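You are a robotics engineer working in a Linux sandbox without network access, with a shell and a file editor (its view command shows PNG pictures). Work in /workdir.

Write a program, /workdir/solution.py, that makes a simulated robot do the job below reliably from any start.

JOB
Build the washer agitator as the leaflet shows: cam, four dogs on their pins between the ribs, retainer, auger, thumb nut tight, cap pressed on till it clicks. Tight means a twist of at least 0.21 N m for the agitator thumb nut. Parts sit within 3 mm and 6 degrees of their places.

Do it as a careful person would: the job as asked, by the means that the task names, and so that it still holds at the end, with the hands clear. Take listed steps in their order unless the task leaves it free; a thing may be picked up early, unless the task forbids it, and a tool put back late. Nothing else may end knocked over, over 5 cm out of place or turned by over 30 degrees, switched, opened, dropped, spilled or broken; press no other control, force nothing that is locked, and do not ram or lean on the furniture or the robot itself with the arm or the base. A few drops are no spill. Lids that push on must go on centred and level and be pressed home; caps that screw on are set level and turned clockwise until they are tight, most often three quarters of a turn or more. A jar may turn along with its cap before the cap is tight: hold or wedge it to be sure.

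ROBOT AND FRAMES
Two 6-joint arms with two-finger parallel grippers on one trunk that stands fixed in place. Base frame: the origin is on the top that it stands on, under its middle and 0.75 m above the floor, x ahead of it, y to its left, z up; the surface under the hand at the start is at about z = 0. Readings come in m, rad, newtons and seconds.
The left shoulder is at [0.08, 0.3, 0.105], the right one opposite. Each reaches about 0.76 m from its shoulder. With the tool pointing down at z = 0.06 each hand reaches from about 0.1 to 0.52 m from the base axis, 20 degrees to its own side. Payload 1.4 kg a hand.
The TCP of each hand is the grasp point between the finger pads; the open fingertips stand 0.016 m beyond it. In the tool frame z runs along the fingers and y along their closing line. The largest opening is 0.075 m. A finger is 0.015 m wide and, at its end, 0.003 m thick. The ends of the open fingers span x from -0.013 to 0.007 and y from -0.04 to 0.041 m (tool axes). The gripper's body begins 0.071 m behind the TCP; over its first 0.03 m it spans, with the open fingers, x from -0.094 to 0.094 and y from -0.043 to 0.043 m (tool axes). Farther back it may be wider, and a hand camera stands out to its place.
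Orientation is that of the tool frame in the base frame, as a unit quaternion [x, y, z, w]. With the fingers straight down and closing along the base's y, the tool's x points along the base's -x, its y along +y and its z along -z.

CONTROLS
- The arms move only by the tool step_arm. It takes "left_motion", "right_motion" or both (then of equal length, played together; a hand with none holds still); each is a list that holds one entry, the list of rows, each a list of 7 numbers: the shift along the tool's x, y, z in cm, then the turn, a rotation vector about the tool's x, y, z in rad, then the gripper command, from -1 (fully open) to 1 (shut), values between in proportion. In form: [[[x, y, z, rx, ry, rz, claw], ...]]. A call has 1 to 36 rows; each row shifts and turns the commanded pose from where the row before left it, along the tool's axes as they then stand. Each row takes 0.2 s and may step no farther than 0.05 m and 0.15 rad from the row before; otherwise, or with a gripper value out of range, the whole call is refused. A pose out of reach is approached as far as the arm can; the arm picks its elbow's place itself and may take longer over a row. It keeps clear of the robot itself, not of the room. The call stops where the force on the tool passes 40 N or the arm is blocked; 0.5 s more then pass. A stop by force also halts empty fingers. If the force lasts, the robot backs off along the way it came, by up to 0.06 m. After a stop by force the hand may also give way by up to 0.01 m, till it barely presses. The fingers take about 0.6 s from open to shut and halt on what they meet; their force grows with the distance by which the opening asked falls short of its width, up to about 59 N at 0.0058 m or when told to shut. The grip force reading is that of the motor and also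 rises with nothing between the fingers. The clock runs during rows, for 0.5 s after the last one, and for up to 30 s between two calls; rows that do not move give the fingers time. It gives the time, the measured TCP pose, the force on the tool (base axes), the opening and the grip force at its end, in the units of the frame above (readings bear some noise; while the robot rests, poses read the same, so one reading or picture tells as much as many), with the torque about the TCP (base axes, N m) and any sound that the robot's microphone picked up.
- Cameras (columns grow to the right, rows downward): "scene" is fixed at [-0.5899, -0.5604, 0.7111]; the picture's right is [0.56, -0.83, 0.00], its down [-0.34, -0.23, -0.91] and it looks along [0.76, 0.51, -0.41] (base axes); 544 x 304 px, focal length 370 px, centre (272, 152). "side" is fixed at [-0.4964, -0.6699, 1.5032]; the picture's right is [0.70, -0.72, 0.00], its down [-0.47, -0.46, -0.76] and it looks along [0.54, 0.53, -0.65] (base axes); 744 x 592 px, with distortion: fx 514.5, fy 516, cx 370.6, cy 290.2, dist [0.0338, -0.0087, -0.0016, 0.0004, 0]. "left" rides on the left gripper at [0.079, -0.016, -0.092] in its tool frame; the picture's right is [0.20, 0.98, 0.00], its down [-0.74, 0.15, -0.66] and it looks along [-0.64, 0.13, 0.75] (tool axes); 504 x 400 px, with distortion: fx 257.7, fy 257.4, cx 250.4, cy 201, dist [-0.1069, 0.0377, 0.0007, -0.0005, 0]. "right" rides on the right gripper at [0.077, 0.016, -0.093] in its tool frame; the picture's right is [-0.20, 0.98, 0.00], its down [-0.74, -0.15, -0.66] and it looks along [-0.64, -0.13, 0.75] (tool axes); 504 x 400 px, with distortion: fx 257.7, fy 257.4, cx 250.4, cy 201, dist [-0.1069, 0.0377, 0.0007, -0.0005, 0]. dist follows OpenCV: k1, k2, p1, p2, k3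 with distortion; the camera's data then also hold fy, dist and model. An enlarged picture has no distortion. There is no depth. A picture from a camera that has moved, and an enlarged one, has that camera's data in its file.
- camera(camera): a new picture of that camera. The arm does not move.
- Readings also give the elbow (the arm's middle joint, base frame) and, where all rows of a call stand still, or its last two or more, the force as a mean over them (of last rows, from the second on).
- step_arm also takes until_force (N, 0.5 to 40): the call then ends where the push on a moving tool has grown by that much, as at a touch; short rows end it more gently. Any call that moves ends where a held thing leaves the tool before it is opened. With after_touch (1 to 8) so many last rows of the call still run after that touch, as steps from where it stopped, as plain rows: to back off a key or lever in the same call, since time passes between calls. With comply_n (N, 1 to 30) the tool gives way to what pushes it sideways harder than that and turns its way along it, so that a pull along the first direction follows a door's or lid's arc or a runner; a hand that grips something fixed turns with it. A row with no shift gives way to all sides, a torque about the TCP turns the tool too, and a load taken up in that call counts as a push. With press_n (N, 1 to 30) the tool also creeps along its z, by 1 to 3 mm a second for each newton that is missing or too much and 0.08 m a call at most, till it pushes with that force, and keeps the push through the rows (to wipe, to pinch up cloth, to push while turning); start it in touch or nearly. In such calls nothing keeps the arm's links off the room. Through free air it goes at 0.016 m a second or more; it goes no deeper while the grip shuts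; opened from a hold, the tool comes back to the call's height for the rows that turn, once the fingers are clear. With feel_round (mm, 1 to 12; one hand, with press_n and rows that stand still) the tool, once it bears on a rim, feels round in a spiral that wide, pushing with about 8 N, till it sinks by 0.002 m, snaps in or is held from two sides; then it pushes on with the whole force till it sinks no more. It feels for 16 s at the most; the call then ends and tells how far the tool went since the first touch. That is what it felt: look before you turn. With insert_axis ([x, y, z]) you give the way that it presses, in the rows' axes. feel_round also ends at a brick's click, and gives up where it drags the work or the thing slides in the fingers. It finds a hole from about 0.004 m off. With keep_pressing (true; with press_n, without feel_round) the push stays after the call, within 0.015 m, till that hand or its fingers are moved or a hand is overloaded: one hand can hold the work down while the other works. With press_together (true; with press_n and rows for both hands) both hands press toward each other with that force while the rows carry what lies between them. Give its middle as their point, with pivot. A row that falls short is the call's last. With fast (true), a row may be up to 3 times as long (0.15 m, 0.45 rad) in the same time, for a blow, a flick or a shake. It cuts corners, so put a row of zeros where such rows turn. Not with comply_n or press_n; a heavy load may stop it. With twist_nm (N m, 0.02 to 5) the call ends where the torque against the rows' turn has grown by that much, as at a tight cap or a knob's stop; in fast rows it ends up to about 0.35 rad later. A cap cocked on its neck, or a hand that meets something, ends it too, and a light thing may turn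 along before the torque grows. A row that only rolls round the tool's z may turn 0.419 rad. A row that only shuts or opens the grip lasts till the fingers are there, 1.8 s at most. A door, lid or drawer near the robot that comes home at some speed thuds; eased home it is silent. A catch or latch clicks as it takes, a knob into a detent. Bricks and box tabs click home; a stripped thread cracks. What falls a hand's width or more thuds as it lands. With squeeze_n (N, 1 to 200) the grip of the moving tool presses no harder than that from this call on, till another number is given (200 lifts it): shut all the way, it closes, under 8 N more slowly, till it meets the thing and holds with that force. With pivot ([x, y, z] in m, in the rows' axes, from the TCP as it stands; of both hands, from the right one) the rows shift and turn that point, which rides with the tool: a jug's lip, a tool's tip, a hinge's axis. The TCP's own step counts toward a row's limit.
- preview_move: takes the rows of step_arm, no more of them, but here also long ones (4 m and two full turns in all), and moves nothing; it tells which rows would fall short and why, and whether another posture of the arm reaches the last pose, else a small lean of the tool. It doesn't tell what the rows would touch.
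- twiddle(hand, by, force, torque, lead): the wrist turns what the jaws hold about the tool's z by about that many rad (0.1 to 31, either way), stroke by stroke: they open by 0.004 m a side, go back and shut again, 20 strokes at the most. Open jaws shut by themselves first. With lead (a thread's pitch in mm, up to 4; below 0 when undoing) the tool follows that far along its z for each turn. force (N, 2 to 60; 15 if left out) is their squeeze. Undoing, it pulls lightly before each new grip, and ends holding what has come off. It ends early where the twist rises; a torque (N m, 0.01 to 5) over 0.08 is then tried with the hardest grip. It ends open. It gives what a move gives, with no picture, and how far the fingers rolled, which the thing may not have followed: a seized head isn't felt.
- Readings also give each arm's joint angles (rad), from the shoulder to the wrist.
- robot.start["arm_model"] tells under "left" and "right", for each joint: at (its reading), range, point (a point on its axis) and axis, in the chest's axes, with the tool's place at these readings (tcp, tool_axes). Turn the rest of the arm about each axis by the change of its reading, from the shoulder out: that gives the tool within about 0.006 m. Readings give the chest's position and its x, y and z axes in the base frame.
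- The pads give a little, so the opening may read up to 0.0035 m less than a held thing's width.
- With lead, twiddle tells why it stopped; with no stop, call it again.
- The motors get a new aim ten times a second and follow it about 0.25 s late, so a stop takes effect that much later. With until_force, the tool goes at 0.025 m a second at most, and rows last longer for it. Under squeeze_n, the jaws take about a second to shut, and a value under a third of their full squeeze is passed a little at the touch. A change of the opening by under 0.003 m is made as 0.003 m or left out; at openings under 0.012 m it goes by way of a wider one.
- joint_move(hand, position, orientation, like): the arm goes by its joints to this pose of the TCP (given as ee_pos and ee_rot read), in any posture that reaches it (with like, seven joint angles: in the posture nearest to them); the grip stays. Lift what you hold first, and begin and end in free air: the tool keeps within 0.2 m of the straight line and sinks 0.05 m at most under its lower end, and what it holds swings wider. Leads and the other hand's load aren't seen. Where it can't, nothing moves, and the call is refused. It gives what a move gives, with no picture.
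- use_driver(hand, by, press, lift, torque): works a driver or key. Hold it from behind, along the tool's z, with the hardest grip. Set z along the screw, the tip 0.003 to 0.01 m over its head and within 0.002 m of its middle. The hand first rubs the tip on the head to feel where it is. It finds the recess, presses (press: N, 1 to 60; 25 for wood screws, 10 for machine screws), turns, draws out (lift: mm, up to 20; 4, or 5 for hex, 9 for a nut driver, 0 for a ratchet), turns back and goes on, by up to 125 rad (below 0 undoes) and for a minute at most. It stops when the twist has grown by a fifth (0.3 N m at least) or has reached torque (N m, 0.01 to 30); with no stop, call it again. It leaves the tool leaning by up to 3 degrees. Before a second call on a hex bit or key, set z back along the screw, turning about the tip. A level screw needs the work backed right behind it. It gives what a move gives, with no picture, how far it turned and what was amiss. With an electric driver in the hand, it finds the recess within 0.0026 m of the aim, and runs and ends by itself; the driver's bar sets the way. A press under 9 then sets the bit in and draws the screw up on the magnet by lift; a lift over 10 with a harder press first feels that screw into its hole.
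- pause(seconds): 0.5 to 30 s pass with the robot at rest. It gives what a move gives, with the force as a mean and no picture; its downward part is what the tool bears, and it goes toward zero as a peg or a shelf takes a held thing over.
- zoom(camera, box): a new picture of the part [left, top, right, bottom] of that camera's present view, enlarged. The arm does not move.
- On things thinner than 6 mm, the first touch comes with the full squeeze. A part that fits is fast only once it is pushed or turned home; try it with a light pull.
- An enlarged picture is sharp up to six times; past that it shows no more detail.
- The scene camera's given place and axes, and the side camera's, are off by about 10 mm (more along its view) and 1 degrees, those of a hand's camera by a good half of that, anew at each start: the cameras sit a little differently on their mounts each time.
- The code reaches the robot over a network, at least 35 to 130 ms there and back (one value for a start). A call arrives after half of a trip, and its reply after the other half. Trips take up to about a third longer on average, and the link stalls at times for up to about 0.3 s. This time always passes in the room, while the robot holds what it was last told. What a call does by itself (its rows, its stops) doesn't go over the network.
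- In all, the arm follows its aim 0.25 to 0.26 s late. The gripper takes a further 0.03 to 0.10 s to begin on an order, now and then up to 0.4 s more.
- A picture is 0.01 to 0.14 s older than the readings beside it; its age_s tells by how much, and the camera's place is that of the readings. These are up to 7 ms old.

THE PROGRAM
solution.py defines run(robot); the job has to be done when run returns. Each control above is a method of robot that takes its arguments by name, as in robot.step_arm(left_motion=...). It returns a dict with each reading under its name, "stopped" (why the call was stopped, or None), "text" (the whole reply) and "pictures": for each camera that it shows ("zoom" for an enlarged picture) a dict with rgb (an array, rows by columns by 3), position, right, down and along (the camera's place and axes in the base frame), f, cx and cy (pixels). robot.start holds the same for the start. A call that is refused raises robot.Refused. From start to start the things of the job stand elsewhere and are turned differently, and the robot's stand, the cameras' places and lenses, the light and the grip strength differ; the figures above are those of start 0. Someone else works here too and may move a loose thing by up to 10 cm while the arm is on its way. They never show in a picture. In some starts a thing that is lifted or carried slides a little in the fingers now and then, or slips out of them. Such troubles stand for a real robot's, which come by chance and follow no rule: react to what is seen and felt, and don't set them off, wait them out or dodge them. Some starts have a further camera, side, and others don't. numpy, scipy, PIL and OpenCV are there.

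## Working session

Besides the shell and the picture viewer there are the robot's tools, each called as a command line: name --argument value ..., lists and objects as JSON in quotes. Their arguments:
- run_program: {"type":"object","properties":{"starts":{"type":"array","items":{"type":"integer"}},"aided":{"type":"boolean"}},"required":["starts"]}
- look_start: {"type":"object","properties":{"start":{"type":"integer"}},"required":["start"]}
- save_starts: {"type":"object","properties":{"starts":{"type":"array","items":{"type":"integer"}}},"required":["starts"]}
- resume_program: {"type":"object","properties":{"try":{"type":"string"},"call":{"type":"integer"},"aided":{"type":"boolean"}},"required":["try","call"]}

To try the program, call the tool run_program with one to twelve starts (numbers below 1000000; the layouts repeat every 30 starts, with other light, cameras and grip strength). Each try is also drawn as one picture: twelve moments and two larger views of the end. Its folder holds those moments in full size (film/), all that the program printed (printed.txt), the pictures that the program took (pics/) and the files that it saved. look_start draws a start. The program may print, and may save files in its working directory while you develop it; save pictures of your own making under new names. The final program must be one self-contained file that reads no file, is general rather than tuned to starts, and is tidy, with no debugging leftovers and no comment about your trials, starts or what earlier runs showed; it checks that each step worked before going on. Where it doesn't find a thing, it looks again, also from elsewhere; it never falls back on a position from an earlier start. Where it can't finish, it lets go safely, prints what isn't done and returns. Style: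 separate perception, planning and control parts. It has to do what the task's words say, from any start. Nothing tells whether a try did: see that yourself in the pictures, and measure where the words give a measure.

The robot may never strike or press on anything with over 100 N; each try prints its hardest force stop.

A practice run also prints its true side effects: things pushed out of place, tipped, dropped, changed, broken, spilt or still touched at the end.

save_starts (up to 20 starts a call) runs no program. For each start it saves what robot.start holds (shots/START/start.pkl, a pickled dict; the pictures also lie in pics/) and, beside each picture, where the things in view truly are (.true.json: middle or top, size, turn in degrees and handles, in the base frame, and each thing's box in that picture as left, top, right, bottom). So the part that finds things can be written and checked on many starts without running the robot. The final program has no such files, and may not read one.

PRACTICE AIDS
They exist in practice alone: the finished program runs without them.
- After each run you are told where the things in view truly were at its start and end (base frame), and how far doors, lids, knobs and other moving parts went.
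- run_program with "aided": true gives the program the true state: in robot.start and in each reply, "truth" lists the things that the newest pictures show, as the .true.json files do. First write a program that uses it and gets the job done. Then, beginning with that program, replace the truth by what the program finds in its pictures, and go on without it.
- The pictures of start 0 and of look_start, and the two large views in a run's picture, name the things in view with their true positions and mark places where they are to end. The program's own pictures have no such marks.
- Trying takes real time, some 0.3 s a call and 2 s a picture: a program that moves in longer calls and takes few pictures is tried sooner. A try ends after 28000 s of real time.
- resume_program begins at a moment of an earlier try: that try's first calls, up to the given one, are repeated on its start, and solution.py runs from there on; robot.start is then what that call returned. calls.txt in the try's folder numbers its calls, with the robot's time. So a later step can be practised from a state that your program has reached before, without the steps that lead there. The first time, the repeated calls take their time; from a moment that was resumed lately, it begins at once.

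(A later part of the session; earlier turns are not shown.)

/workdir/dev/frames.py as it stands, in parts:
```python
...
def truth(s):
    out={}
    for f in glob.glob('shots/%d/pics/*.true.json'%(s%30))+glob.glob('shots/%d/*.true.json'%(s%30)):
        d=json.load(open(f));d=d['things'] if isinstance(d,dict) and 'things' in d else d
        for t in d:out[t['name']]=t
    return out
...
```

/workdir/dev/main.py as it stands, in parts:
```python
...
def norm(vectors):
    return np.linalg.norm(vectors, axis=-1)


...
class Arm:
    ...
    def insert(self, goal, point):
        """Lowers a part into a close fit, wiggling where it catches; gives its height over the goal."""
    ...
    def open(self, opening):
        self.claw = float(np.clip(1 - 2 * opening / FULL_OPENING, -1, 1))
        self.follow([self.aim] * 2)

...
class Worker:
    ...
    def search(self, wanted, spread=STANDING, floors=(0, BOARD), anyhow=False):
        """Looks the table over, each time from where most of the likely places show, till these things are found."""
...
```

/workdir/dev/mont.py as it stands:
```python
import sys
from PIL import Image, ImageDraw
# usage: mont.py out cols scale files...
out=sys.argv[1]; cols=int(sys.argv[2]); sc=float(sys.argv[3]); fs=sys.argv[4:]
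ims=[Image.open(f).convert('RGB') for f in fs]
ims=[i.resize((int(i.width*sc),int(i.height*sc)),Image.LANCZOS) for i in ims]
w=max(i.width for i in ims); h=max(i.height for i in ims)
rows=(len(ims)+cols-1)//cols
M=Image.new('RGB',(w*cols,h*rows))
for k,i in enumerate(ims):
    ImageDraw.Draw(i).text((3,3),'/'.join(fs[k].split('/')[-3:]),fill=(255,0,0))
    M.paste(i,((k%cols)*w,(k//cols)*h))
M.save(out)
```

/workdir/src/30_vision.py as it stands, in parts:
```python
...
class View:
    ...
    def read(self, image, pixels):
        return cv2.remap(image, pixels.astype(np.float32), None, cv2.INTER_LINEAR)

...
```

View /workdir/tmp/m111.png

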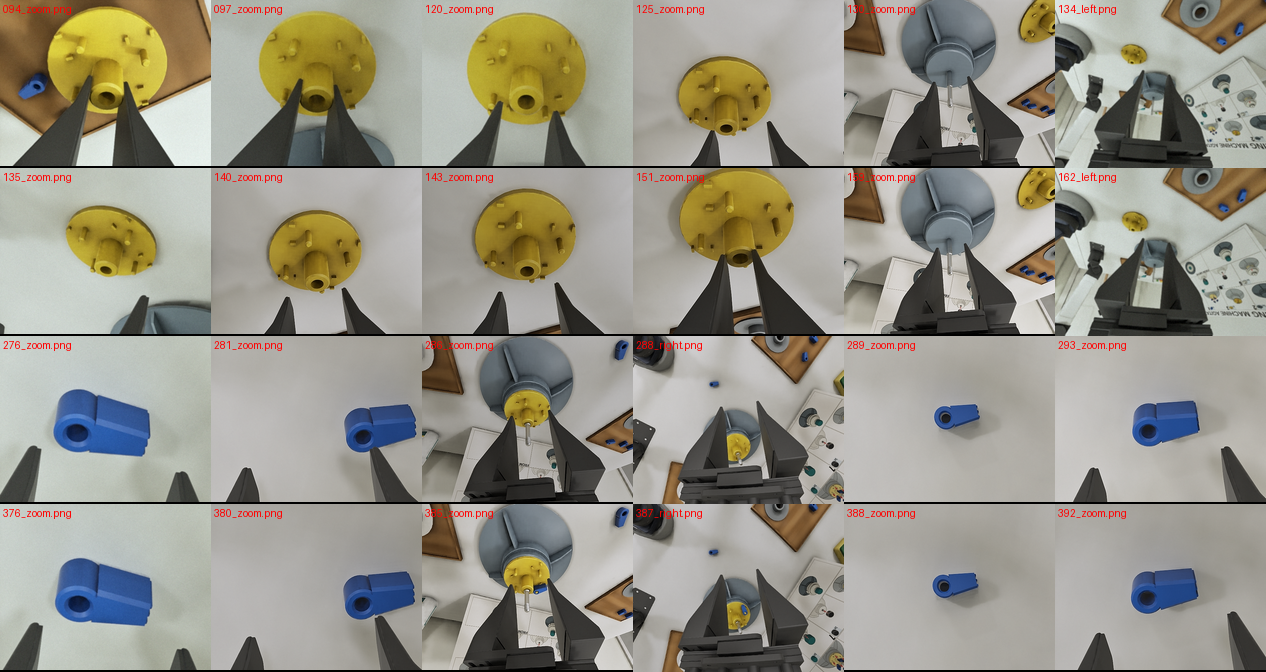

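```bash
cd /workdir; cat > tmp/qtie.py <<'E'
import sys,glob,re;sys.path.insert(0,'/workdir/dev')
import numpy as np
np.set_printoptions(suppress=True,precision=1,linewidth=200)
rows=[]
for r in sorted(glob.glob('/workdir/runs/0[2-9][0-9]_*')):
    try:L=open(r+'/log.txt').read().split('\n');T=open(r+'/truth.txt').read().split('\n')
    except Exception:continue
    if not any('find the base' in l for l in L):continue
    num=lambda s:np.array(re.findall(r'-?\d+\.?\d*',s),float)
    try:
        i=[k for k,l in enumerate(L) if 'take left cam' in l][0]
    except IndexError:continue
    s=[l for l in L[i:i+12] if re.search(r'c\d+ sight cam',l)]
    if len(s)<2:continue
    P=[num(re.search(r'\((.*?)\)',l).group(1)) for l in s[:2]];c=int(re.search(r' c(\d+) ',s[0]).group(1))
    tr=[l for l in T if l and int(l.split()[0][1:])==c and 'cam [' in l]
    if not tr:continue
    t=num(re.search(r'cam \[(.*?)\]',tr[0]).group(1))
    rows.append((r[14:],P[0][:2]-t[:2],P[1][:2]-t[:2],P[0][2],P[1][2],(P[1][3]-P[0][3]+45)%90-45,t[:2]))
rows.sort(key=lambda x:-np.linalg.norm(x[1]-x[2]))
print(len(rows))
for x in rows[:10]:print(x[0],'left err',x[1],'right err',x[2],'diff %.1f'%np.linalg.norm(x[1]-x[2]),'z',x[3],x[4],'dyaw %.1f'%x[5],x[6])
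print('sd left',np.std([x[1] for x in rows[2:]],0),'right',np.std([x[2] for x in rows[2:]],0),'median diff',np.median([np.linalg.norm(x[1]-x[2]) for x in rows]))
E
python3 tmp/qtie.py
```

```text
62
031_start46 left err [-0.8 -1.8] right err [16.7 -9.7] diff 19.2 z 5.5 8.7 dyaw -11.2 [170.   2.]
029_start24 left err [ 1.4 -5.4] right err [-6.2  5.7] diff 13.5 z 2.6 3.3 dyaw 0.1 [148.  66.]
030_start41 left err [-1.7 -3.7] right err [2.2 9. ] diff 13.3 z 4.9 -1.3 dyaw 1.0 [362. -27.]
035_start78 left err [-2.  -1.3] right err [7.7 7.2] diff 12.9 z 1.7 -0.8 dyaw 0.9 [280.  58.]
037_start92 left err [-1.   0.5] right err [ 5.9 10.9] diff 12.5 z 3.8 0.5 dyaw -1.2 [189. 100.]
033_start62 left err [-1.6 -1.3] right err [4.1 9.7] diff 12.4 z 3.1 0.7 dyaw -0.3 [159.  71.]
033_start71 left err [-0.7 -1.5] right err [ 1.2 10.7] diff 12.3 z 4.4 3.0 dyaw 0.6 [150.  62.]
030_start32 left err [-1.6  1.4] right err [ 3.5 12.6] diff 12.3 z 4.5 -1.4 dyaw -0.9 [150.  59.]
037_start89 left err [-0.9 -0.9] right err [ 3.7 10. ] diff 11.8 z 2.1 2.4 dyaw 0.1 [160.  72.]
030_start35 left err [-1.7 -1.9] right err [2.3 9. ] diff 11.6 z 2.2 1.3 dyaw 0.1 [150.  62.]
sd left [1.6 1.9] right [3.2 3. ] median diff 7.580390425562174
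```

```bash
cd /workdir; cat >> tmp/qtie.py <<'E'
E_=np.array([np.r_[x[1],x[2],x[3],x[4]] for x in rows[1:]]);print('mean',E_.mean(0),'sd',E_.std(0))
print(np.sort([np.linalg.norm(x[1]-x[2]) for x in rows]))
E
python3 tmp/qtie.py | tail -4; cat > solution.py <<'E'
import sys; sys.path.insert(0,'/workdir/dev')
from hooks import *
E
```

```text
sd left [1.6 1.9] right [3.2 3. ] median diff 7.580390425562174
mean [-0.6 -2.  -1.   4.5  3.4  1.8] sd [1.6 1.9 3.3 3.  1.5 1.6]
[ 0.7  1.2  1.7  2.6  2.6  2.7  2.7  3.4  3.7  4.   4.6  4.7  5.1  5.4  5.6  5.8  6.   6.3  6.4  6.6  6.7  6.7  6.9  6.9  7.   7.   7.2  7.2  7.5  7.5  7.5  7.6  7.7  7.8  7.9  8.1  8.2  8.2  8.3
  8.3  8.5  8.7  8.8  9.   9.   9.1  9.6  9.8 10.  10.3 10.6 11.1 11.6 11.8 12.3 12.3 12.4 12.5 12.9 13.3 13.5 19.2]
```

run_program --starts '[111,115,122,123,124,125,126,127,128,129,130,131]' --aided true

```text
start 111: the program ran to its end; ended at 1595 s after 1022 calls; force stops 0; side effects: none; picture: runs/040_start111/film.png
truly, at the start (base frame, m): agitator base middle [0.321, -0.104, 0.076], turned -89.0 degrees; agitator cam middle [0.267, 0.357, 0.026], turned -92.0 degrees; agitator dog middle [0.365, 0.373, 0.015], turned -2.0 degrees; agitator dog middle [0.363, 0.321, 0.015], turned -2.0 degrees; agitator dog middle [0.374, 0.259, 0.015], turned 134.0 degrees; agitator dog middle [0.367, 0.216, 0.015], turned -174.0 degrees; dog retainer middle [0.263, 0.241, 0.017], turned -92.0 degrees; agitator auger middle [0.304, -0.333, 0.05], turned -76.0 degrees; agitator thumb nut middle [0.292, -0.471, 0.016], turned -76.0 degrees; agitator cap middle [0.374, -0.431, 0.024], turned -76.0 degrees; dog parts board middle [0.309, 0.297, 0.006], turned -92.0 degrees; auger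 parts board middle [0.314, -0.372, 0.006], turned -76.0 degrees; spray bottle trigger middle [0.588, -0.323, 0.225], turned to -0.0 degrees (shut 0.0, open 20.0); dish sponge middle [0.595, 0.313, 0.016]; spray bottle middle [0.618, -0.343, 0.135], turned -34.0 degrees; carrot top middle [0.563, -0.504, 0.012], turned -179.0 degrees
truly, at the end (base frame, m): agitator base middle [0.376, -0.082, 0.076], turned -88.0 degrees; agitator cam middle [0.376, -0.082, 0.09], turned 170.0 degrees; agitator dog middle [0.346, -0.083, 0.085], turned -115.0 degrees; agitator dog middle [0.375, -0.052, 0.085], turned 154.0 degrees; agitator dog middle [0.408, -0.081, 0.085], turned 64.0 degrees; agitator dog middle [0.377, -0.114, 0.085], turned -28.0 degrees; dog retainer middle [0.377, -0.083, 0.102], turned 171.0 degrees; agitator auger middle [0.377, -0.082, 0.1], turned 17.0 degrees; agitator thumb nut middle [0.376, -0.082, 0.15], turned -70.0 degrees; agitator cap middle [0.377, -0.082, 0.15], turned -67.0 degrees; auger parts board middle [0.314, -0.372, 0.006], turned -76.0 degrees; dog parts board middle [0.309, 0.297, 0.006], turned -92.0 degrees; spray bottle trigger middle [0.588, -0.323, 0.225], turned to -0.0 degrees (shut 0.0, open 20.0); spray bottle middle [0.618, -0.343, 0.135], turned -34.0 degrees; dish sponge middle [0.595, 0.313, 0.016]; carrot top middle [0.563, -0.504, 0.012], turned -179.0 degrees
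truly, parts that move: spray bottle trigger turns from 0 (shut) to 20 (open) degrees: -0 at the start, -0 to -0 on the way, -0 at the end; pizza box left front ear turns from 90 (shut) to 0 (open) degrees: -0 at the start, -0 to -0 on the way, -0 at the end; pizza box left side turns from 90 (shut) to 0 (open) degrees: 0 at the start, 0 to 0 on the way, 0 at the end; pizza box left back ear turns from 90 (shut) to 0 (open) degrees: 0 at the start, 0 to 0 on the way, 0 at the end
c68 Trying to fit the cam: the left arm was stopped: stopped in row 4 (left hand): the held thing left the tool; the commanded pose is now the measured one.
c418 Trying to fit dog 3: no grasp suits the dog.
c657 Trying to fit the auger: the right arm was stopped: stopped in row 4 (right hand): the held thing left the tool; the commanded pose is now the measured one.
c677 Trying to fit the auger: the right arm was stopped: stopped in row 4 (right hand): the held thing left the tool; the commanded pose is now the measured one.
c1022 The agitator is built.

start 115: the program ran to its end; ended at 1058 s after 756 calls; force stops 0; side effects: none; picture: runs/040_start115/film.png
truly, at the start (base frame, m): agitator base middle [0.238, -0.105, 0.076], turned 71.0 degrees; agitator cam middle [0.272, 0.264, 0.026], turned -96.0 degrees; agitator dog middle [0.37, 0.275, 0.015], turned -6.0 degrees; agitator dog middle [0.365, 0.223, 0.015], turned -6.0 degrees; agitator dog middle [0.341, 0.162, 0.015], turned 128.0 degrees; dog retainer middle [0.26, 0.149, 0.017], turned -96.0 degrees; agitator auger middle [0.269, -0.416, 0.05], turned -61.0 degrees; agitator thumb nut middle [0.317, -0.537, 0.016], turned -168.0 degrees; agitator cap middle [0.361, -0.493, 0.024], turned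 -61.0 degrees; auger parts board middle [0.288, -0.451, 0.006], turned -61.0 degrees; dog parts board middle [0.31, 0.202, 0.006], turned -96.0 degrees; dish sponge middle [0.59, 0.163, 0.016]; spray bottle trigger middle [0.566, -0.467, 0.225], turned to -0.0 degrees (shut 0.0, open 20.0); spray bottle middle [0.594, -0.443, 0.135], turned 40.0 degrees; dirty mug middle [0.285, -0.292, -0.197], turned 40.0 degrees; celery stub middle [0.578, -0.636, 0.012], turned -54.0 degrees
truly, at the end (base frame, m): agitator base middle [0.238, -0.105, 0.076], turned 71.0 degrees; agitator cam middle [0.238, -0.105, 0.09], turned 20.0 degrees; agitator dog middle [0.265, -0.088, 0.085], turned 95.0 degrees; agitator dog middle [0.221, -0.078, 0.085], turned -174.0 degrees; agitator dog middle [0.255, -0.131, 0.085], turned 4.0 degrees; agitator dog middle [0.211, -0.122, 0.085], turned -84.0 degrees; dog retainer middle [0.238, -0.104, 0.102], turned -113.0 degrees; agitator auger middle [0.238, -0.105, 0.1], turned 127.0 degrees; agitator cap middle [0.238, -0.105, 0.15], turned 5.0 degrees; auger parts board middle [0.288, -0.451, 0.006], turned -61.0 degrees; dog parts board middle [0.31, 0.202, 0.006], turned -96.0 degrees; spray bottle trigger middle [0.566, -0.467, 0.225], turned to -0.0 degrees (shut 0.0, open 20.0); spray bottle middle [0.594, -0.443, 0.135], turned 40.0 degrees; washing machine agitator leaflet middle [0.575, -0.142, 0.133], turned -94.0 degrees; dirty mug middle [0.285, -0.292, -0.197], turned 40.0 degrees; dish sponge middle [0.59, 0.163, 0.016]
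truly, parts that move: spray bottle trigger turns from 0 (shut) to 20 (open) degrees: -0 at the start, -0 to -0 on the way, -0 at the end; pizza box left back ear turns from 90 (shut) to 0 (open) degrees: 0 at the start, 0 to 0 on the way, 0 at the end; pizza box left side turns from 90 (shut) to 0 (open) degrees: 0 at the start, 0 to 0 on the way, 0 at the end; pizza box left lid wing turns from 90 (shut) to 0 (open) degrees: 0 at the start, 0 to 0 on the way, 0 at the end; pizza box back wall turns from 90 (shut) to 0 (open) degrees: -0 at the start, -0 to -0 on the way, -0 at the end
c756 The agitator is built.

start 122: the program ran to its end; ended at 1191 s after 806 calls; force stops 0; side effects: none; picture: runs/040_start122/film.png
truly, at the start (base frame, m): agitator base middle [0.211, -0.101, 0.076], turned 84.0 degrees; agitator cam middle [0.221, 0.359, 0.026], turned -93.0 degrees; agitator dog middle [0.332, 0.374, 0.015], turned -139.0 degrees; agitator dog middle [0.316, 0.322, 0.015], turned -3.0 degrees; agitator dog middle [0.321, 0.277, 0.015], turned 118.0 degrees; agitator dog middle [0.31, 0.218, 0.015], turned -3.0 degrees; dog retainer middle [0.215, 0.244, 0.017], turned -93.0 degrees; agitator auger middle [0.266, -0.332, 0.05], turned -82.0 degrees; agitator thumb nut middle [0.233, -0.459, 0.016], turned 124.0 degrees; agitator cap middle [0.345, -0.443, 0.024], turned 62.0 degrees; dog parts board middle [0.262, 0.299, 0.006], turned -93.0 degrees; spray bottle trigger middle [0.511, -0.315, 0.225], turned to -0.0 degrees (shut 0.0, open 20.0); spray bottle middle [0.548, -0.313, 0.135], turned 3.0 degrees; dish sponge middle [0.582, 0.292, 0.016]; auger parts board middle [0.271, -0.372, 0.006], turned -82.0 degrees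; washing machine agitator leaflet middle [0.551, -0.023, 0.133], turned -89.0 degrees
truly, at the end (base frame, m): agitator base middle [0.211, -0.101, 0.076], turned 83.0 degrees; agitator cam middle [0.21, -0.101, 0.09], turned 33.0 degrees; agitator dog middle [0.188, -0.079, 0.085], turned -162.0 degrees; agitator dog middle [0.233, -0.078, 0.085], turned 107.0 degrees; agitator dog middle [0.188, -0.122, 0.085], turned -74.0 degrees; agitator dog middle [0.232, -0.123, 0.085], turned 17.0 degrees; dog retainer middle [0.211, -0.101, 0.102], turned -105.0 degrees; agitator auger middle [0.21, -0.101, 0.1], turned -127.0 degrees; agitator thumb nut middle [0.211, -0.101, 0.15], turned -108.0 degrees; agitator cap middle [0.21, -0.101, 0.15], turned 87.0 degrees; auger parts board middle [0.271, -0.372, 0.006], turned -82.0 degrees; dog parts board middle [0.262, 0.299, 0.006], turned -93.0 degrees; spray bottle trigger middle [0.511, -0.315, 0.225], turned to -0.0 degrees (shut 0.0, open 20.0); spray bottle middle [0.548, -0.313, 0.135], turned 3.0 degrees; carrot top middle [0.533, -0.454, 0.012], turned -163.0 degrees; celery stub middle [0.525, -0.496, 0.012], turned -43.0 degrees
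truly, parts that move: spray bottle trigger turns from 0 (shut) to 20 (open) degrees: -0 at the start, -0 to -0 on the way, -0 at the end
c518 Trying to fit the auger: the fingertips are held up.
c806 The agitator is built.

start 123: the program ran to its end; ended at 1205 s after 862 calls; force stops 0; side effects: none; picture: runs/040_start123/film.png
truly, at the start (base frame, m): agitator base middle [0.217, -0.161, 0.076], turned -178.0 degrees; agitator cam middle [0.326, 0.251, 0.026], turned -88.0 degrees; agitator dog middle [0.418, 0.271, 0.015], turned 56.0 degrees; agitator dog middle [0.423, 0.223, 0.015], turned 2.0 degrees; agitator dog middle [0.413, 0.179, 0.015], turned 35.0 degrees; agitator dog middle [0.41, 0.123, 0.015], turned 40.0 degrees; dog retainer middle [0.33, 0.136, 0.017], turned -88.0 degrees; agitator auger middle [0.34, -0.453, 0.05], turned -89.0 degrees; agitator thumb nut middle [0.298, -0.568, 0.016], turned -89.0 degrees; agitator cap middle [0.396, -0.574, 0.024], turned 9.0 degrees; dog parts board middle [0.372, 0.195, 0.006], turned -88.0 degrees; spray bottle middle [0.546, -0.425, 0.135], turned 18.0 degrees; spray bottle trigger middle [0.511, -0.436, 0.225], turned to -0.0 degrees (shut 0.0, open 20.0); auger parts board middle [0.341, -0.493, 0.006], turned -89.0 degrees; dish sponge middle [0.605, 0.177, 0.016]; washing machine agitator leaflet middle [0.602, -0.12, 0.133], turned -91.0 degrees
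truly, at the end (base frame, m): agitator base middle [0.284, -0.179, 0.076], turned -178.0 degrees; agitator cam middle [0.284, -0.179, 0.09], turned -14.0 degrees; agitator dog middle [0.285, -0.147, 0.085], turned 151.0 degrees; agitator dog middle [0.315, -0.18, 0.085], turned 61.0 degrees; agitator dog middle [0.283, -0.21, 0.085], turned -29.0 degrees; agitator dog middle [0.253, -0.178, 0.085], turned -119.0 degrees; dog retainer middle [0.285, -0.179, 0.102], turned -108.0 degrees; agitator auger middle [0.284, -0.179, 0.1], turned -44.0 degrees; agitator thumb nut middle [0.284, -0.179, 0.15], turned -4.0 degrees; agitator cap middle [0.284, -0.179, 0.15], turned 95.0 degrees; auger parts board middle [0.341, -0.493, 0.006], turned -89.0 degrees; spray bottle trigger middle [0.511, -0.436, 0.225], turned to -0.0 degrees (shut 0.0, open 20.0); dog parts board middle [0.372, 0.195, 0.006], turned -88.0 degrees; spray bottle middle [0.546, -0.425, 0.135], turned 18.0 degrees; carrot top middle [0.57, -0.561, 0.012], turned -150.0 degrees; washing machine agitator leaflet middle [0.602, -0.12, 0.133], turned -91.0 degrees
truly, parts that move: spray bottle trigger turns from 0 (shut) to 20 (open) degrees: -0 at the start, -0 to -0 on the way, -0 at the end
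c90 Trying to fit the cam: the left arm was stopped: stopped in row 4 (left hand): the held thing left the tool; the commanded pose is now the measured one.
c795 Trying to set the cap on: the right arm was stopped: stopped in row 7 (right hand): the held thing left the tool; the commanded pose is now the measured one.
c862 The agitator is built.

start 124: the program ran to its end; ended at 1100 s after 743 calls; force stops 0; side effects: none; picture: runs/040_start124/film.png
truly, at the start (base frame, m): agitator base middle [0.177, -0.109, 0.076], turned 79.0 degrees; agitator cam middle [0.226, 0.253, 0.026], turned -90.0 degrees; agitator dog middle [0.325, 0.265, 0.015], turned -177.0 degrees; agitator dog middle [0.323, 0.221, 0.015], turned 0.0 degrees; agitator dog middle [0.323, 0.169, 0.015], turned 0.0 degrees; agitator dog middle [0.332, 0.134, 0.015], turned -131.0 degrees; dog retainer middle [0.226, 0.137, 0.017], turned -90.0 degrees; agitator auger middle [0.288, -0.408, 0.05], turned -87.0 degrees; agitator thumb nut middle [0.238, -0.507, 0.016], turned 31.0 degrees; agitator cap middle [0.338, -0.518, 0.024], turned -87.0 degrees; washing machine agitator leaflet middle [0.529, -0.152, 0.133], turned -90.0 degrees; spray bottle trigger middle [0.49, -0.432, 0.225], turned to -0.0 degrees (shut 0.0, open 20.0); dog parts board middle [0.27, 0.195, 0.006], turned -90.0 degrees; spray bottle middle [0.525, -0.442, 0.135], turned -16.0 degrees; auger parts board middle [0.29, -0.448, 0.006], turned -87.0 degrees; dish sponge middle [0.577, 0.128, 0.016]
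truly, at the end (base frame, m): agitator base middle [0.177, -0.109, 0.076], turned 78.0 degrees; agitator cam middle [0.176, -0.109, 0.09], turned 36.0 degrees; agitator dog middle [0.153, -0.088, 0.085], turned -160.0 degrees; agitator dog middle [0.198, -0.086, 0.085], turned 110.0 degrees; agitator dog middle [0.155, -0.132, 0.085], turned -70.0 degrees; agitator dog middle [0.199, -0.13, 0.085], turned 21.0 degrees; dog retainer middle [0.176, -0.109, 0.102], turned -92.0 degrees; agitator auger middle [0.176, -0.11, 0.1], turned 79.0 degrees; agitator thumb nut middle [0.177, -0.109, 0.15], turned 49.0 degrees; agitator cap middle [0.176, -0.11, 0.15], turned 8.0 degrees; auger parts board middle [0.29, -0.448, 0.006], turned -87.0 degrees; spray bottle trigger middle [0.49, -0.432, 0.225], turned to -0.0 degrees (shut 0.0, open 20.0); dog parts board middle [0.27, 0.195, 0.006], turned -90.0 degrees; spray bottle middle [0.525, -0.442, 0.135], turned -16.0 degrees; washing machine agitator leaflet middle [0.529, -0.152, 0.133], turned -90.0 degrees; carrot top middle [0.52, -0.59, 0.012], turned -129.0 degrees
truly, parts that move: spray bottle trigger turns from 0 (shut) to 20 (open) degrees: -0 at the start, -0 to -0 on the way, -0 at the end; pizza box left side turns from 90 (shut) to 0 (open) degrees: 0 at the start, 0 to 0 on the way, 0 at the end
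c743 The agitator is built.

start 125: the program ran to its end; ended at 1065 s after 769 calls; force stops 0; side effects: none; picture: runs/040_start125/film.png
truly, at the start (base frame, m): agitator base middle [0.217, -0.131, 0.076], turned 168.0 degrees; agitator cam middle [0.276, 0.253, 0.026], turned -90.0 degrees; agitator dog middle [0.373, 0.273, 0.015], turned 0.0 degrees; agitator dog middle [0.373, 0.221, 0.015], turned 0.0 degrees; agitator dog middle [0.373, 0.169, 0.015], turned 0.0 degrees; agitator dog middle [0.373, 0.117, 0.015], turned 0.0 degrees; dog retainer middle [0.293, 0.143, 0.017], turned -171.0 degrees; agitator auger middle [0.29, -0.455, 0.05], turned -73.0 degrees; agitator thumb nut middle [0.282, -0.577, 0.016], turned -73.0 degrees; agitator cap middle [0.365, -0.549, 0.024], turned -73.0 degrees; dog parts board middle [0.32, 0.195, 0.006], turned -90.0 degrees; dish sponge middle [0.568, 0.202, 0.016]; spray bottle trigger middle [0.556, -0.443, 0.225], turned to -0.0 degrees (shut 0.0, open 20.0); auger parts board middle [0.302, -0.493, 0.006], turned -73.0 degrees; spray bottle middle [0.592, -0.448, 0.135], turned -8.0 degrees; washing machine agitator leaflet middle [0.574, -0.103, 0.133], turned -91.0 degrees
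truly, at the end (base frame, m): agitator base middle [0.217, -0.131, 0.076], turned 167.0 degrees; agitator cam middle [0.217, -0.131, 0.09], turned 5.0 degrees; agitator dog middle [0.208, -0.102, 0.085], turned 170.0 degrees; agitator dog middle [0.248, -0.122, 0.085], turned 80.0 degrees; agitator dog middle [0.187, -0.14, 0.085], turned -100.0 degrees; agitator dog middle [0.227, -0.162, 0.085], turned -10.0 degrees; dog retainer middle [0.217, -0.132, 0.102], turned 169.0 degrees; agitator auger middle [0.217, -0.131, 0.1], turned 63.0 degrees; agitator thumb nut middle [0.217, -0.131, 0.15], turned 39.0 degrees; agitator cap middle [0.217, -0.131, 0.15], turned -14.0 degrees; auger parts board middle [0.302, -0.493, 0.006], turned -73.0 degrees; dog parts board middle [0.32, 0.195, 0.006], turned -90.0 degrees; spray bottle trigger middle [0.556, -0.443, 0.225], turned to -0.0 degrees (shut 0.0, open 20.0); spray bottle middle [0.592, -0.448, 0.135], turned -8.0 degrees; dish sponge middle [0.568, 0.202, 0.016]; washing machine agitator leaflet middle [0.574, -0.103, 0.133], turned -91.0 degrees
truly, parts that move: spray bottle trigger turns from 0 (shut) to 20 (open) degrees: -0 at the start, -0 to -0 on the way, -0 at the end; pizza box left lid wing turns from 90 (shut) to 0 (open) degrees: 0 at the start, 0 to 0 on the way, 0 at the end; pizza box back wall turns from 90 (shut) to 0 (open) degrees: -0 at the start, -0 to -0 on the way, -0 at the end; pizza box lid turns from 90 (shut) to 0 (open) degrees: 0 at the start, 0 to 0 on the way, 0 at the end
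c454 Trying to fit the retainer: the fingertips are held up.
c769 The agitator is built.

start 126: the program ran to its end; ended at 1038 s after 737 calls; force stops 0; side effects: none; picture: runs/040_start126/film.png
truly, at the start (base frame, m): agitator base middle [0.206, -0.095, 0.076], turned -83.0 degrees; agitator cam middle [0.276, 0.353, 0.026], turned -90.0 degrees; agitator dog middle [0.373, 0.373, 0.015], turned 0.0 degrees; agitator dog middle [0.373, 0.321, 0.015], turned 0.0 degrees; agitator dog middle [0.373, 0.269, 0.015], turned 0.0 degrees; agitator dog middle [0.355, 0.222, 0.015], turned 3.0 degrees; dog retainer middle [0.276, 0.237, 0.017], turned -90.0 degrees; agitator auger middle [0.327, -0.347, 0.05], turned -75.0 degrees; agitator thumb nut middle [0.305, -0.454, 0.016], turned 73.0 degrees; agitator cap middle [0.398, -0.444, 0.024], turned -75.0 degrees; dog parts board middle [0.32, 0.295, 0.006], turned -90.0 degrees; auger parts board middle [0.337, -0.386, 0.006], turned -75.0 degrees; dish sponge middle [0.586, 0.265, 0.016]; spray bottle trigger middle [0.599, -0.348, 0.225], turned to -0.0 degrees (shut 0.0, open 20.0); spray bottle middle [0.635, -0.355, 0.135], turned -11.0 degrees; carrot top middle [0.591, -0.493, 0.012], turned -143.0 degrees
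truly, at the end (base frame, m): agitator base middle [0.206, -0.095, 0.076], turned -83.0 degrees; agitator cam middle [0.207, -0.095, 0.09], turned 125.0 degrees; agitator dog middle [0.184, -0.073, 0.085], turned -161.0 degrees; agitator dog middle [0.185, -0.118, 0.085], turned -71.0 degrees; agitator dog middle [0.228, -0.072, 0.085], turned 111.0 degrees; agitator dog middle [0.229, -0.117, 0.085], turned 20.0 degrees; dog retainer middle [0.207, -0.095, 0.102], turned -109.0 degrees; agitator auger middle [0.207, -0.096, 0.1], turned -114.0 degrees; agitator thumb nut middle [0.206, -0.095, 0.15], turned 78.0 degrees; agitator cap middle [0.207, -0.096, 0.15], turned -15.0 degrees; auger parts board middle [0.337, -0.386, 0.006], turned -75.0 degrees; dog parts board middle [0.32, 0.295, 0.006], turned -90.0 degrees; spray bottle trigger middle [0.599, -0.348, 0.225], turned to -0.0 degrees (shut 0.0, open 20.0); dish sponge middle [0.586, 0.265, 0.016]; spray bottle middle [0.635, -0.355, 0.135], turned -11.0 degrees; carrot top middle [0.591, -0.493, 0.012], turned -143.0 degrees
truly, parts that move: spray bottle trigger turns from 0 (shut) to 20 (open) degrees: -0 at the start, -0 to -0 on the way, -0 at the end
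c737 The agitator is built.

start 127: the program ran to its end; ended at 1052 s after 758 calls; force stops 0; side effects: none; picture: runs/040_start127/film.png
truly, at the start (base frame, m): agitator base middle [0.243, -0.13, 0.076], turned -101.0 degrees; agitator cam middle [0.291, 0.244, 0.026], turned 8.0 degrees; agitator dog middle [0.373, 0.273, 0.015], turned 0.0 degrees; agitator dog middle [0.373, 0.221, 0.015], turned 0.0 degrees; agitator dog middle [0.378, 0.188, 0.015], turned 154.0 degrees; agitator dog middle [0.373, 0.117, 0.015], turned 0.0 degrees; dog retainer middle [0.276, 0.137, 0.017], turned -90.0 degrees; agitator auger middle [0.319, -0.405, 0.05], turned -85.0 degrees; agitator thumb nut middle [0.287, -0.523, 0.016], turned -85.0 degrees; agitator cap middle [0.374, -0.512, 0.024], turned -85.0 degrees; auger parts board middle [0.323, -0.445, 0.006], turned -85.0 degrees; dog parts board middle [0.32, 0.195, 0.006], turned -90.0 degrees; dish sponge middle [0.641, 0.16, 0.016]; carrot top middle [0.563, -0.586, 0.012], turned -140.0 degrees; spray bottle middle [0.604, -0.446, 0.135], turned 9.0 degrees; celery stub middle [0.571, -0.628, 0.012], turned -20.0 degrees
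truly, at the end (base frame, m): agitator base middle [0.243, -0.129, 0.076], turned -101.0 degrees; agitator cam middle [0.243, -0.129, 0.09], turned 94.0 degrees; agitator dog middle [0.234, -0.098, 0.085], turned 169.0 degrees; agitator dog middle [0.273, -0.12, 0.085], turned 79.0 degrees; agitator dog middle [0.212, -0.137, 0.085], turned -101.0 degrees; agitator dog middle [0.251, -0.158, 0.085], turned -8.0 degrees; dog retainer middle [0.242, -0.129, 0.102], turned -102.0 degrees; agitator auger middle [0.242, -0.129, 0.1], turned 18.0 degrees; agitator cap middle [0.242, -0.129, 0.15], turned -37.0 degrees; auger parts board middle [0.323, -0.445, 0.006], turned -85.0 degrees; dog parts board middle [0.32, 0.195, 0.006], turned -90.0 degrees; spray bottle middle [0.604, -0.446, 0.135], turned 9.0 degrees; washing machine agitator leaflet middle [0.576, -0.167, 0.133], turned -84.0 degrees; carrot top middle [0.563, -0.586, 0.012], turned -140.0 degrees; scrap saucer middle [0.58, -0.606, 0.01], turned 10.0 degrees; celery stub middle [0.571, -0.628, 0.012], turned -20.0 degrees
truly, parts that move: spray bottle trigger turns from 0 (shut) to 20 (open) degrees: -0 at the start, -0 to -0 on the way, -0 at the end
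c758 The agitator is built.

start 128: the program ran to its end; ended at 1199 s after 802 calls; force stops 0; side effects: none; picture: runs/040_start128/film.png
truly, at the start (base frame, m): agitator base middle [0.254, -0.152, 0.076], turned 81.0 degrees; agitator cam middle [0.232, 0.287, 0.026], turned -81.0 degrees; agitator dog middle [0.324, 0.323, 0.015], turned 9.0 degrees; agitator dog middle [0.332, 0.272, 0.015], turned 9.0 degrees; agitator dog middle [0.341, 0.22, 0.015], turned 9.0 degrees; agitator dog middle [0.368, 0.158, 0.015], turned 66.0 degrees; dog retainer middle [0.251, 0.173, 0.017], turned -81.0 degrees; agitator auger middle [0.305, -0.368, 0.05], turned -90.0 degrees; agitator thumb nut middle [0.262, -0.482, 0.016], turned -90.0 degrees; agitator cap middle [0.35, -0.479, 0.024], turned -90.0 degrees; dog parts board middle [0.285, 0.237, 0.006], turned -81.0 degrees; auger parts board middle [0.305, -0.408, 0.006], turned -90.0 degrees; dish sponge middle [0.578, 0.248, 0.016]; spray bottle middle [0.587, -0.391, 0.135], turned 23.0 degrees; washing machine agitator leaflet middle [0.533, -0.035, 0.133], turned -91.0 degrees; carrot top middle [0.553, -0.534, 0.012], turned -162.0 degrees
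truly, at the end (base frame, m): agitator base middle [0.32, -0.165, 0.076], turned 80.0 degrees; agitator cam middle [0.32, -0.166, 0.09], turned 105.0 degrees; agitator dog middle [0.292, -0.18, 0.085], turned -90.0 degrees; agitator dog middle [0.335, -0.194, 0.085], turned 1.0 degrees; agitator dog middle [0.348, -0.151, 0.085], turned 89.0 degrees; dog retainer middle [0.32, -0.167, 0.102], turned -113.0 degrees; agitator auger middle [0.32, -0.166, 0.1], turned -131.0 degrees; agitator thumb nut middle [0.32, -0.165, 0.15], turned -106.0 degrees; agitator cap middle [0.32, -0.166, 0.15], turned -33.0 degrees; auger parts board middle [0.305, -0.408, 0.006], turned -90.0 degrees; dog parts board middle [0.285, 0.237, 0.006], turned -81.0 degrees; spray bottle middle [0.587, -0.391, 0.135], turned 23.0 degrees; dish sponge middle [0.578, 0.248, 0.016]; carrot top middle [0.553, -0.534, 0.012], turned -162.0 degrees; celery stub middle [0.545, -0.576, 0.012], turned -42.0 degrees; scrap saucer middle [0.561, -0.559, 0.01], turned -12.0 degrees
truly, parts that move: spray bottle trigger turns from 0 (shut) to 20 (open) degrees: -0 at the start, -0 to -0 on the way, -0 at the end
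c517 Trying to fit the auger: the right arm was stopped: stopped in row 4 (right hand): the held thing left the tool; the commanded pose is now the measured one.
c802 The agitator is built.

start 129: the program ran to its end; ended at 1052 s after 737 calls; force stops 0; side effects: none; picture: runs/040_start129/film.png
truly, at the start (base frame, m): agitator base middle [0.214, -0.082, 0.076], turned 112.0 degrees; agitator cam middle [0.279, 0.29, 0.026], turned -81.0 degrees; agitator dog middle [0.371, 0.324, 0.015], turned 9.0 degrees; agitator dog middle [0.379, 0.273, 0.015], turned 9.0 degrees; agitator dog middle [0.396, 0.233, 0.015], turned 61.0 degrees; agitator dog middle [0.395, 0.17, 0.015], turned 9.0 degrees; dog retainer middle [0.296, 0.175, 0.017], turned -81.0 degrees; agitator auger middle [0.349, -0.376, 0.05], turned -115.0 degrees; agitator thumb nut middle [0.26, -0.46, 0.016], turned -115.0 degrees; agitator cap middle [0.341, -0.496, 0.024], turned -115.0 degrees; dog parts board middle [0.331, 0.239, 0.006], turned -81.0 degrees; auger parts board middle [0.332, -0.412, 0.006], turned -115.0 degrees; spray bottle trigger middle [0.584, -0.383, 0.225], turned to -0.0 degrees (shut 0.0, open 20.0); spray bottle middle [0.62, -0.39, 0.135], turned -11.0 degrees; dish sponge middle [0.62, 0.233, 0.016]; washing machine agitator leaflet middle [0.598, -0.083, 0.133], turned -90.0 degrees
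truly, at the end (base frame, m): agitator base middle [0.214, -0.081, 0.076], turned 112.0 degrees; agitator cam middle [0.213, -0.081, 0.09], turned 23.0 degrees; agitator dog middle [0.195, -0.056, 0.085], turned -172.0 degrees; agitator dog middle [0.239, -0.063, 0.085], turned 98.0 degrees; agitator dog middle [0.187, -0.099, 0.085], turned -84.0 degrees; agitator dog middle [0.232, -0.106, 0.085], turned 9.0 degrees; dog retainer middle [0.213, -0.081, 0.102], turned -111.0 degrees; agitator auger middle [0.214, -0.081, 0.1], turned -84.0 degrees; agitator thumb nut middle [0.214, -0.081, 0.15], turned -103.0 degrees; agitator cap middle [0.214, -0.081, 0.15], turned -38.0 degrees; auger parts board middle [0.332, -0.412, 0.006], turned -115.0 degrees; dog parts board middle [0.331, 0.239, 0.006], turned -81.0 degrees; spray bottle trigger middle [0.584, -0.383, 0.225], turned to -0.0 degrees (shut 0.0, open 20.0); spray bottle middle [0.62, -0.39, 0.135], turned -11.0 degrees; carrot top middle [0.585, -0.512, 0.012], turned -151.0 degrees; dish sponge middle [0.62, 0.233, 0.016]
truly, parts that move: spray bottle trigger turns from 0 (shut) to 20 (open) degrees: -0 at the start, -0 to -0 on the way, -0 at the end
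c737 The agitator is built.

start 130: the program ran to its end; ended at 1075 s after 726 calls; force stops 0; side effects: none; picture: runs/040_start130/film.png
truly, at the start (base frame, m): agitator base middle [0.258, -0.102, 0.076], turned 129.0 degrees; agitator cam middle [0.299, 0.254, 0.026], turned -91.0 degrees; agitator dog middle [0.384, 0.272, 0.015], turned -16.0 degrees; agitator dog middle [0.396, 0.22, 0.015], turned -1.0 degrees; agitator dog middle [0.395, 0.168, 0.015], turned -1.0 degrees; agitator dog middle [0.397, 0.129, 0.015], turned -15.0 degrees; dog retainer middle [0.298, 0.138, 0.017], turned -91.0 degrees; agitator auger middle [0.288, -0.438, 0.05], turned -79.0 degrees; agitator thumb nut middle [0.266, -0.558, 0.016], turned -79.0 degrees; agitator cap middle [0.352, -0.539, 0.024], turned -79.0 degrees; dog parts board middle [0.342, 0.195, 0.006], turned -91.0 degrees; spray bottle trigger middle [0.537, -0.423, 0.225], turned to -0.0 degrees (shut 0.0, open 20.0); spray bottle middle [0.57, -0.439, 0.135], turned -26.0 degrees; auger parts board middle [0.295, -0.477, 0.006], turned -79.0 degrees; washing machine agitator leaflet middle [0.595, -0.151, 0.133], turned -92.0 degrees; dish sponge middle [0.639, 0.156, 0.016]
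truly, at the end (base frame, m): agitator base middle [0.258, -0.102, 0.076], turned 129.0 degrees; agitator cam middle [0.259, -0.101, 0.09], turned 130.0 degrees; agitator dog middle [0.234, -0.081, 0.085], turned -156.0 degrees; agitator dog middle [0.283, -0.12, 0.085], turned 24.0 degrees; agitator dog middle [0.239, -0.126, 0.085], turned -66.0 degrees; agitator dog middle [0.278, -0.077, 0.085], turned 115.0 degrees; dog retainer middle [0.259, -0.101, 0.102], turned -93.0 degrees; agitator auger middle [0.259, -0.101, 0.1], turned 68.0 degrees; agitator thumb nut middle [0.258, -0.102, 0.15], turned 29.0 degrees; agitator cap middle [0.259, -0.101, 0.15], turned -31.0 degrees; auger parts board middle [0.295, -0.477, 0.006], turned -79.0 degrees; dog parts board middle [0.342, 0.195, 0.006], turned -91.0 degrees; spray bottle trigger middle [0.537, -0.423, 0.225], turned to -0.0 degrees (shut 0.0, open 20.0); spray bottle middle [0.57, -0.439, 0.135], turned -26.0 degrees; washing machine agitator leaflet middle [0.595, -0.151, 0.133], turned -92.0 degrees; carrot top middle [0.54, -0.623, 0.012], turned -159.0 degrees
truly, parts that move: spray bottle trigger turns from 0 (shut) to 20 (open) degrees: -0 at the start, -0 to -0 on the way, -0 at the end
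c726 The agitator is built.

start 131: the program ran to its end; ended at 1057 s after 792 calls; force stops 0; side effects: none; picture: runs/040_start131/film.png
truly, at the start (base frame, m): agitator base middle [0.225, -0.112, 0.076], turned -175.0 degrees; agitator cam middle [0.276, 0.253, 0.026], turned -90.0 degrees; agitator dog middle [0.373, 0.273, 0.015], turned 0.0 degrees; agitator dog middle [0.374, 0.222, 0.015], turned 86.0 degrees; agitator dog middle [0.373, 0.169, 0.015], turned 0.0 degrees; agitator dog middle [0.373, 0.117, 0.015], turned 0.0 degrees; dog retainer middle [0.276, 0.137, 0.017], turned -90.0 degrees; agitator auger middle [0.309, -0.406, 0.05], turned -60.0 degrees; agitator thumb nut middle [0.329, -0.526, 0.016], turned -60.0 degrees; agitator cap middle [0.404, -0.48, 0.024], turned -60.0 degrees; auger parts board middle [0.33, -0.44, 0.006], turned -60.0 degrees; dog parts board middle [0.32, 0.195, 0.006], turned -90.0 degrees; dish sponge middle [0.615, 0.147, 0.016]; spray bottle middle [0.571, -0.445, 0.135], turned -12.0 degrees; carrot top middle [0.583, -0.597, 0.012], turned -140.0 degrees; celery stub middle [0.591, -0.639, 0.012], turned -20.0 degrees
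truly, at the end (base frame, m): agitator base middle [0.225, -0.112, 0.076], turned -175.0 degrees; agitator cam middle [0.226, -0.112, 0.09], turned 6.0 degrees; agitator dog middle [0.216, -0.082, 0.085], turned 171.0 degrees; agitator dog middle [0.255, -0.102, 0.085], turned 81.0 degrees; agitator dog middle [0.196, -0.121, 0.085], turned -98.0 degrees; agitator dog middle [0.236, -0.142, 0.085], turned -10.0 degrees; dog retainer middle [0.226, -0.112, 0.102], turned -109.0 degrees; agitator auger middle [0.226, -0.111, 0.1], turned -41.0 degrees; agitator cap middle [0.226, -0.111, 0.15], turned -12.0 degrees; auger parts board middle [0.33, -0.44, 0.006], turned -60.0 degrees; dog parts board middle [0.32, 0.195, 0.006], turned -90.0 degrees; spray bottle trigger middle [0.535, -0.437, 0.225], turned to -0.0 degrees (shut 0.0, open 20.0); spray bottle middle [0.571, -0.445, 0.135], turned -12.0 degrees; washing machine agitator leaflet middle [0.595, -0.15, 0.133], turned -90.0 degrees; carrot top middle [0.583, -0.597, 0.012], turned -140.0 degrees; dish sponge middle [0.615, 0.147, 0.016]
truly, parts that move: spray bottle trigger turns from 0 (shut) to 20 (open) degrees: -0 at the start, -0 to -0 on the way, -0 at the end
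c792 The agitator is built.
```

```bash
cd /workdir/runs/039_start111/pics; python3 /workdir/dev/mont.py /workdir/tmp/m111.png 6 0.42 007_right.png 008_zoom.png 009_zoom.png 011_zoom.png 014_zoom.png 017_zoom.png 021_zoom.png 024_zoom.png 026_zoom.png 029_right.png 036_left.png 038_zoom.png 039_zoom.png 042_zoom.png 045_zoom.png 047_zoom.png 051_zoom.png 054_left.png 055_zoom.png 056_zoom.png 059_zoom.png 062_left.png 063_zoom.png 064_zoom.png; sed -n 1,34p ../../040_start111/log.txt | cut -c1-170
```

```text
  #1 c1 camera_mount fingers 0.99 (-1.0 -5.7 -2.0 y0.1 t0.3) d [-1.  -5.7 -2. ] [ 0.1 -0.3  0.1] 0.1s
  #2 c2 camera_mount fingers 0.99 (2.8 2.4 2.2 y0.5 t0.4) d [2.8 2.4 2.2] [-0.3 -0.3  0.5] 0.1s
== c2 find the base t=0 cpu=1 wall=13:04:57 rss=148
  #3 c6 detect base 0.78 (309.9 -107.3 -11.2 y2.7 t3.1) 0.6s
  #4 c7 sight base 0.82 (310.3 -107.0 -11.1 y2.4 t2.9) d [0.4 0.2 0.1] [-0.7  2.8 -0.2] 0.3s
  #5 c8 sight base 0.81 (310.4 -107.0 -11.0 y2.4 t2.9) d [ 0.  -0.   0.1] [-0.7  2.8 -0. ] 0.3s
  #6 c10 sight base 0.83 (324.9 -108.6 0.9 y2.0 t1.1) d [ 6.3 -7.6  0.9] [-1.1 -0.  -0.7] 0.3s
  #7 c12 sight base 0.29 (331.6 -97.6 22.4 y-0.1 t2.3) d [10.7  4.4 22.4] [ 0.8 -2.1 -1.8] 0.3s
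  #8 c14 detect base 0.79 (375.6 -79.9 -0.5 y3.1 t0.1) 0.7s
  #9 c15 sight base 0.82 (375.7 -79.8 -0.5 y3.1 t0.1) d [0.2 0.1 0. ] [-0.1  0.  -0.1] 0.3s
  #10 c16 sight base 0.82 (375.8 -79.9 -0.5 y3.0 t0.1) d [ 0.1 -0.1 -0. ] [-0.1  0.  -0. ] 0.3s
  #11 c18 sight base 0.82 (377.2 -82.1 0.8 y2.9 t0.4) d [ 1.4 -1.7  0.8] [ 0.2 -0.3 -0.1] 0.2s
  #12 c20 sight base 0.75 (374.5 -81.4 -0.2 y2.5 t0.1) d [-1.8  1.4 -0.2] [-0.  -0.1 -0. ] 0.2s
  #13 c22 sight base 0.84 (377.7 -82.0 0.2 y2.4 t0.4) d [ 1.6 -1.2  0.2] [ 0.4 -0.2 -0.1] 0.3s
  #14 c24 sight base 0.84 (376.5 -80.2 -0.1 y2.7 t0.3) d [-0.5  1.  -0.1] [ 0.1 -0.3  0.2] 0.2s
   c5-24 calibrate [-0.   0.1  0.4 -3.7  0.2  0.9] [0.9 1.  0.7] [-0.1  0.2 -0. ] [-0.7]
  #15 c26 detect auger 0.74 (306.2 -336.5 8.7 y-64.6 t0.4) 1.0s
  #16 c27 sight auger 0.74 (306.3 -336.7 8.3 y-69.9 t0.5) d [ 0.1 -0.2 -0.4] [-0.4  0.3 -5.3] 0.3s
  #17 c27 detect cap 0.71 (379.1 -439.8 0.7 y-144.7 t0.0) 0.1s
  #18 c28 sight cap 0.86 (375.5 -434.0 8.5 y-143.0 t0.5) d [-3.6  5.7  7.7] [-0.3  0.4  1.8] 0.1s
  #19 c28 detect thumb nut 0.85 (295.7 -482.3 0.8 y-63.1 t0.0) 0.1s
  #20 c29 sight thumb nut 0.55 (295.7 -480.8 2.0 y-63.1 t0.1) d [-0.   1.5  1.2] [ 0.  -0.1  0. ] 0.1s
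== c29 find the parts t=47 cpu=16 wall=13:06:38 rss=188
  #21 c32 detect cam 0.72 (282.9 359.4 13.9 y83.8 t3.4) 1.1s
  #22 c33 sight cam 0.74 (284.7 360.0 12.4 y83.8 t3.4) d [ 1.8  0.6 -1.5] [ 1.8 -2.9 -0. ] 0.7s
  #23 c34 sight cam 0.75 (284.6 360.0 12.8 y-6.3 t3.4) d [-0.1 -0.1  0.3] [ 1.8 -2.9  0.1] 1.3s
  #24 c36 sight cam 0.77 (265.2 360.5 9.4 y-5.2 t2.5) d [-10.    5.9   1.4] [0.8 2.3 0.5] 1.2s
  #25 c38 sight cam 0.78 (265.5 361.1 6.7 y-2.9 t0.9) d [-2.9  3.7 -1.3] [0.7 0.5 0.4] 1.4s
  #26 c40 sight cam 0.77 (268.7 358.7 8.1 y-2.5 t0.3) d [ 1.4 -0.6  0.1] [-0.1 -0.3 -0.2] 0.8s
  #27 c43 sight cam 0.82 (267.5 359.5 7.8 y-2.5 t0.5) d [-0.3  0.8 -0.2] [0.2 0.4 0.3] 0.8s
  #28 c45 sight cam 0.79 (268.1 359.0 7.7 y-2.9 t0.1) d [ 0.2  0.3 -0.3] [ 0.1  0.  -0.1] 0.8s
  #29 c47 sight cam 0.73 (269.1 359.4 8.2 y-2.5 t0.5) d [1.1 0.7 0.2] [ 0.5 -0.1  0.3] 0.7s
   c31-47 calibrate [ 0.  -0.4 -0.3  2.3 -1.5  3.6] [ 0.1 -0.1 -2.3] [-0.3 -0.  -0.1] [0.8]
  #30 c49 detect retainer 0.87 (260.9 242.1 8.7 y-23.9 t0.1) 0.3s
```

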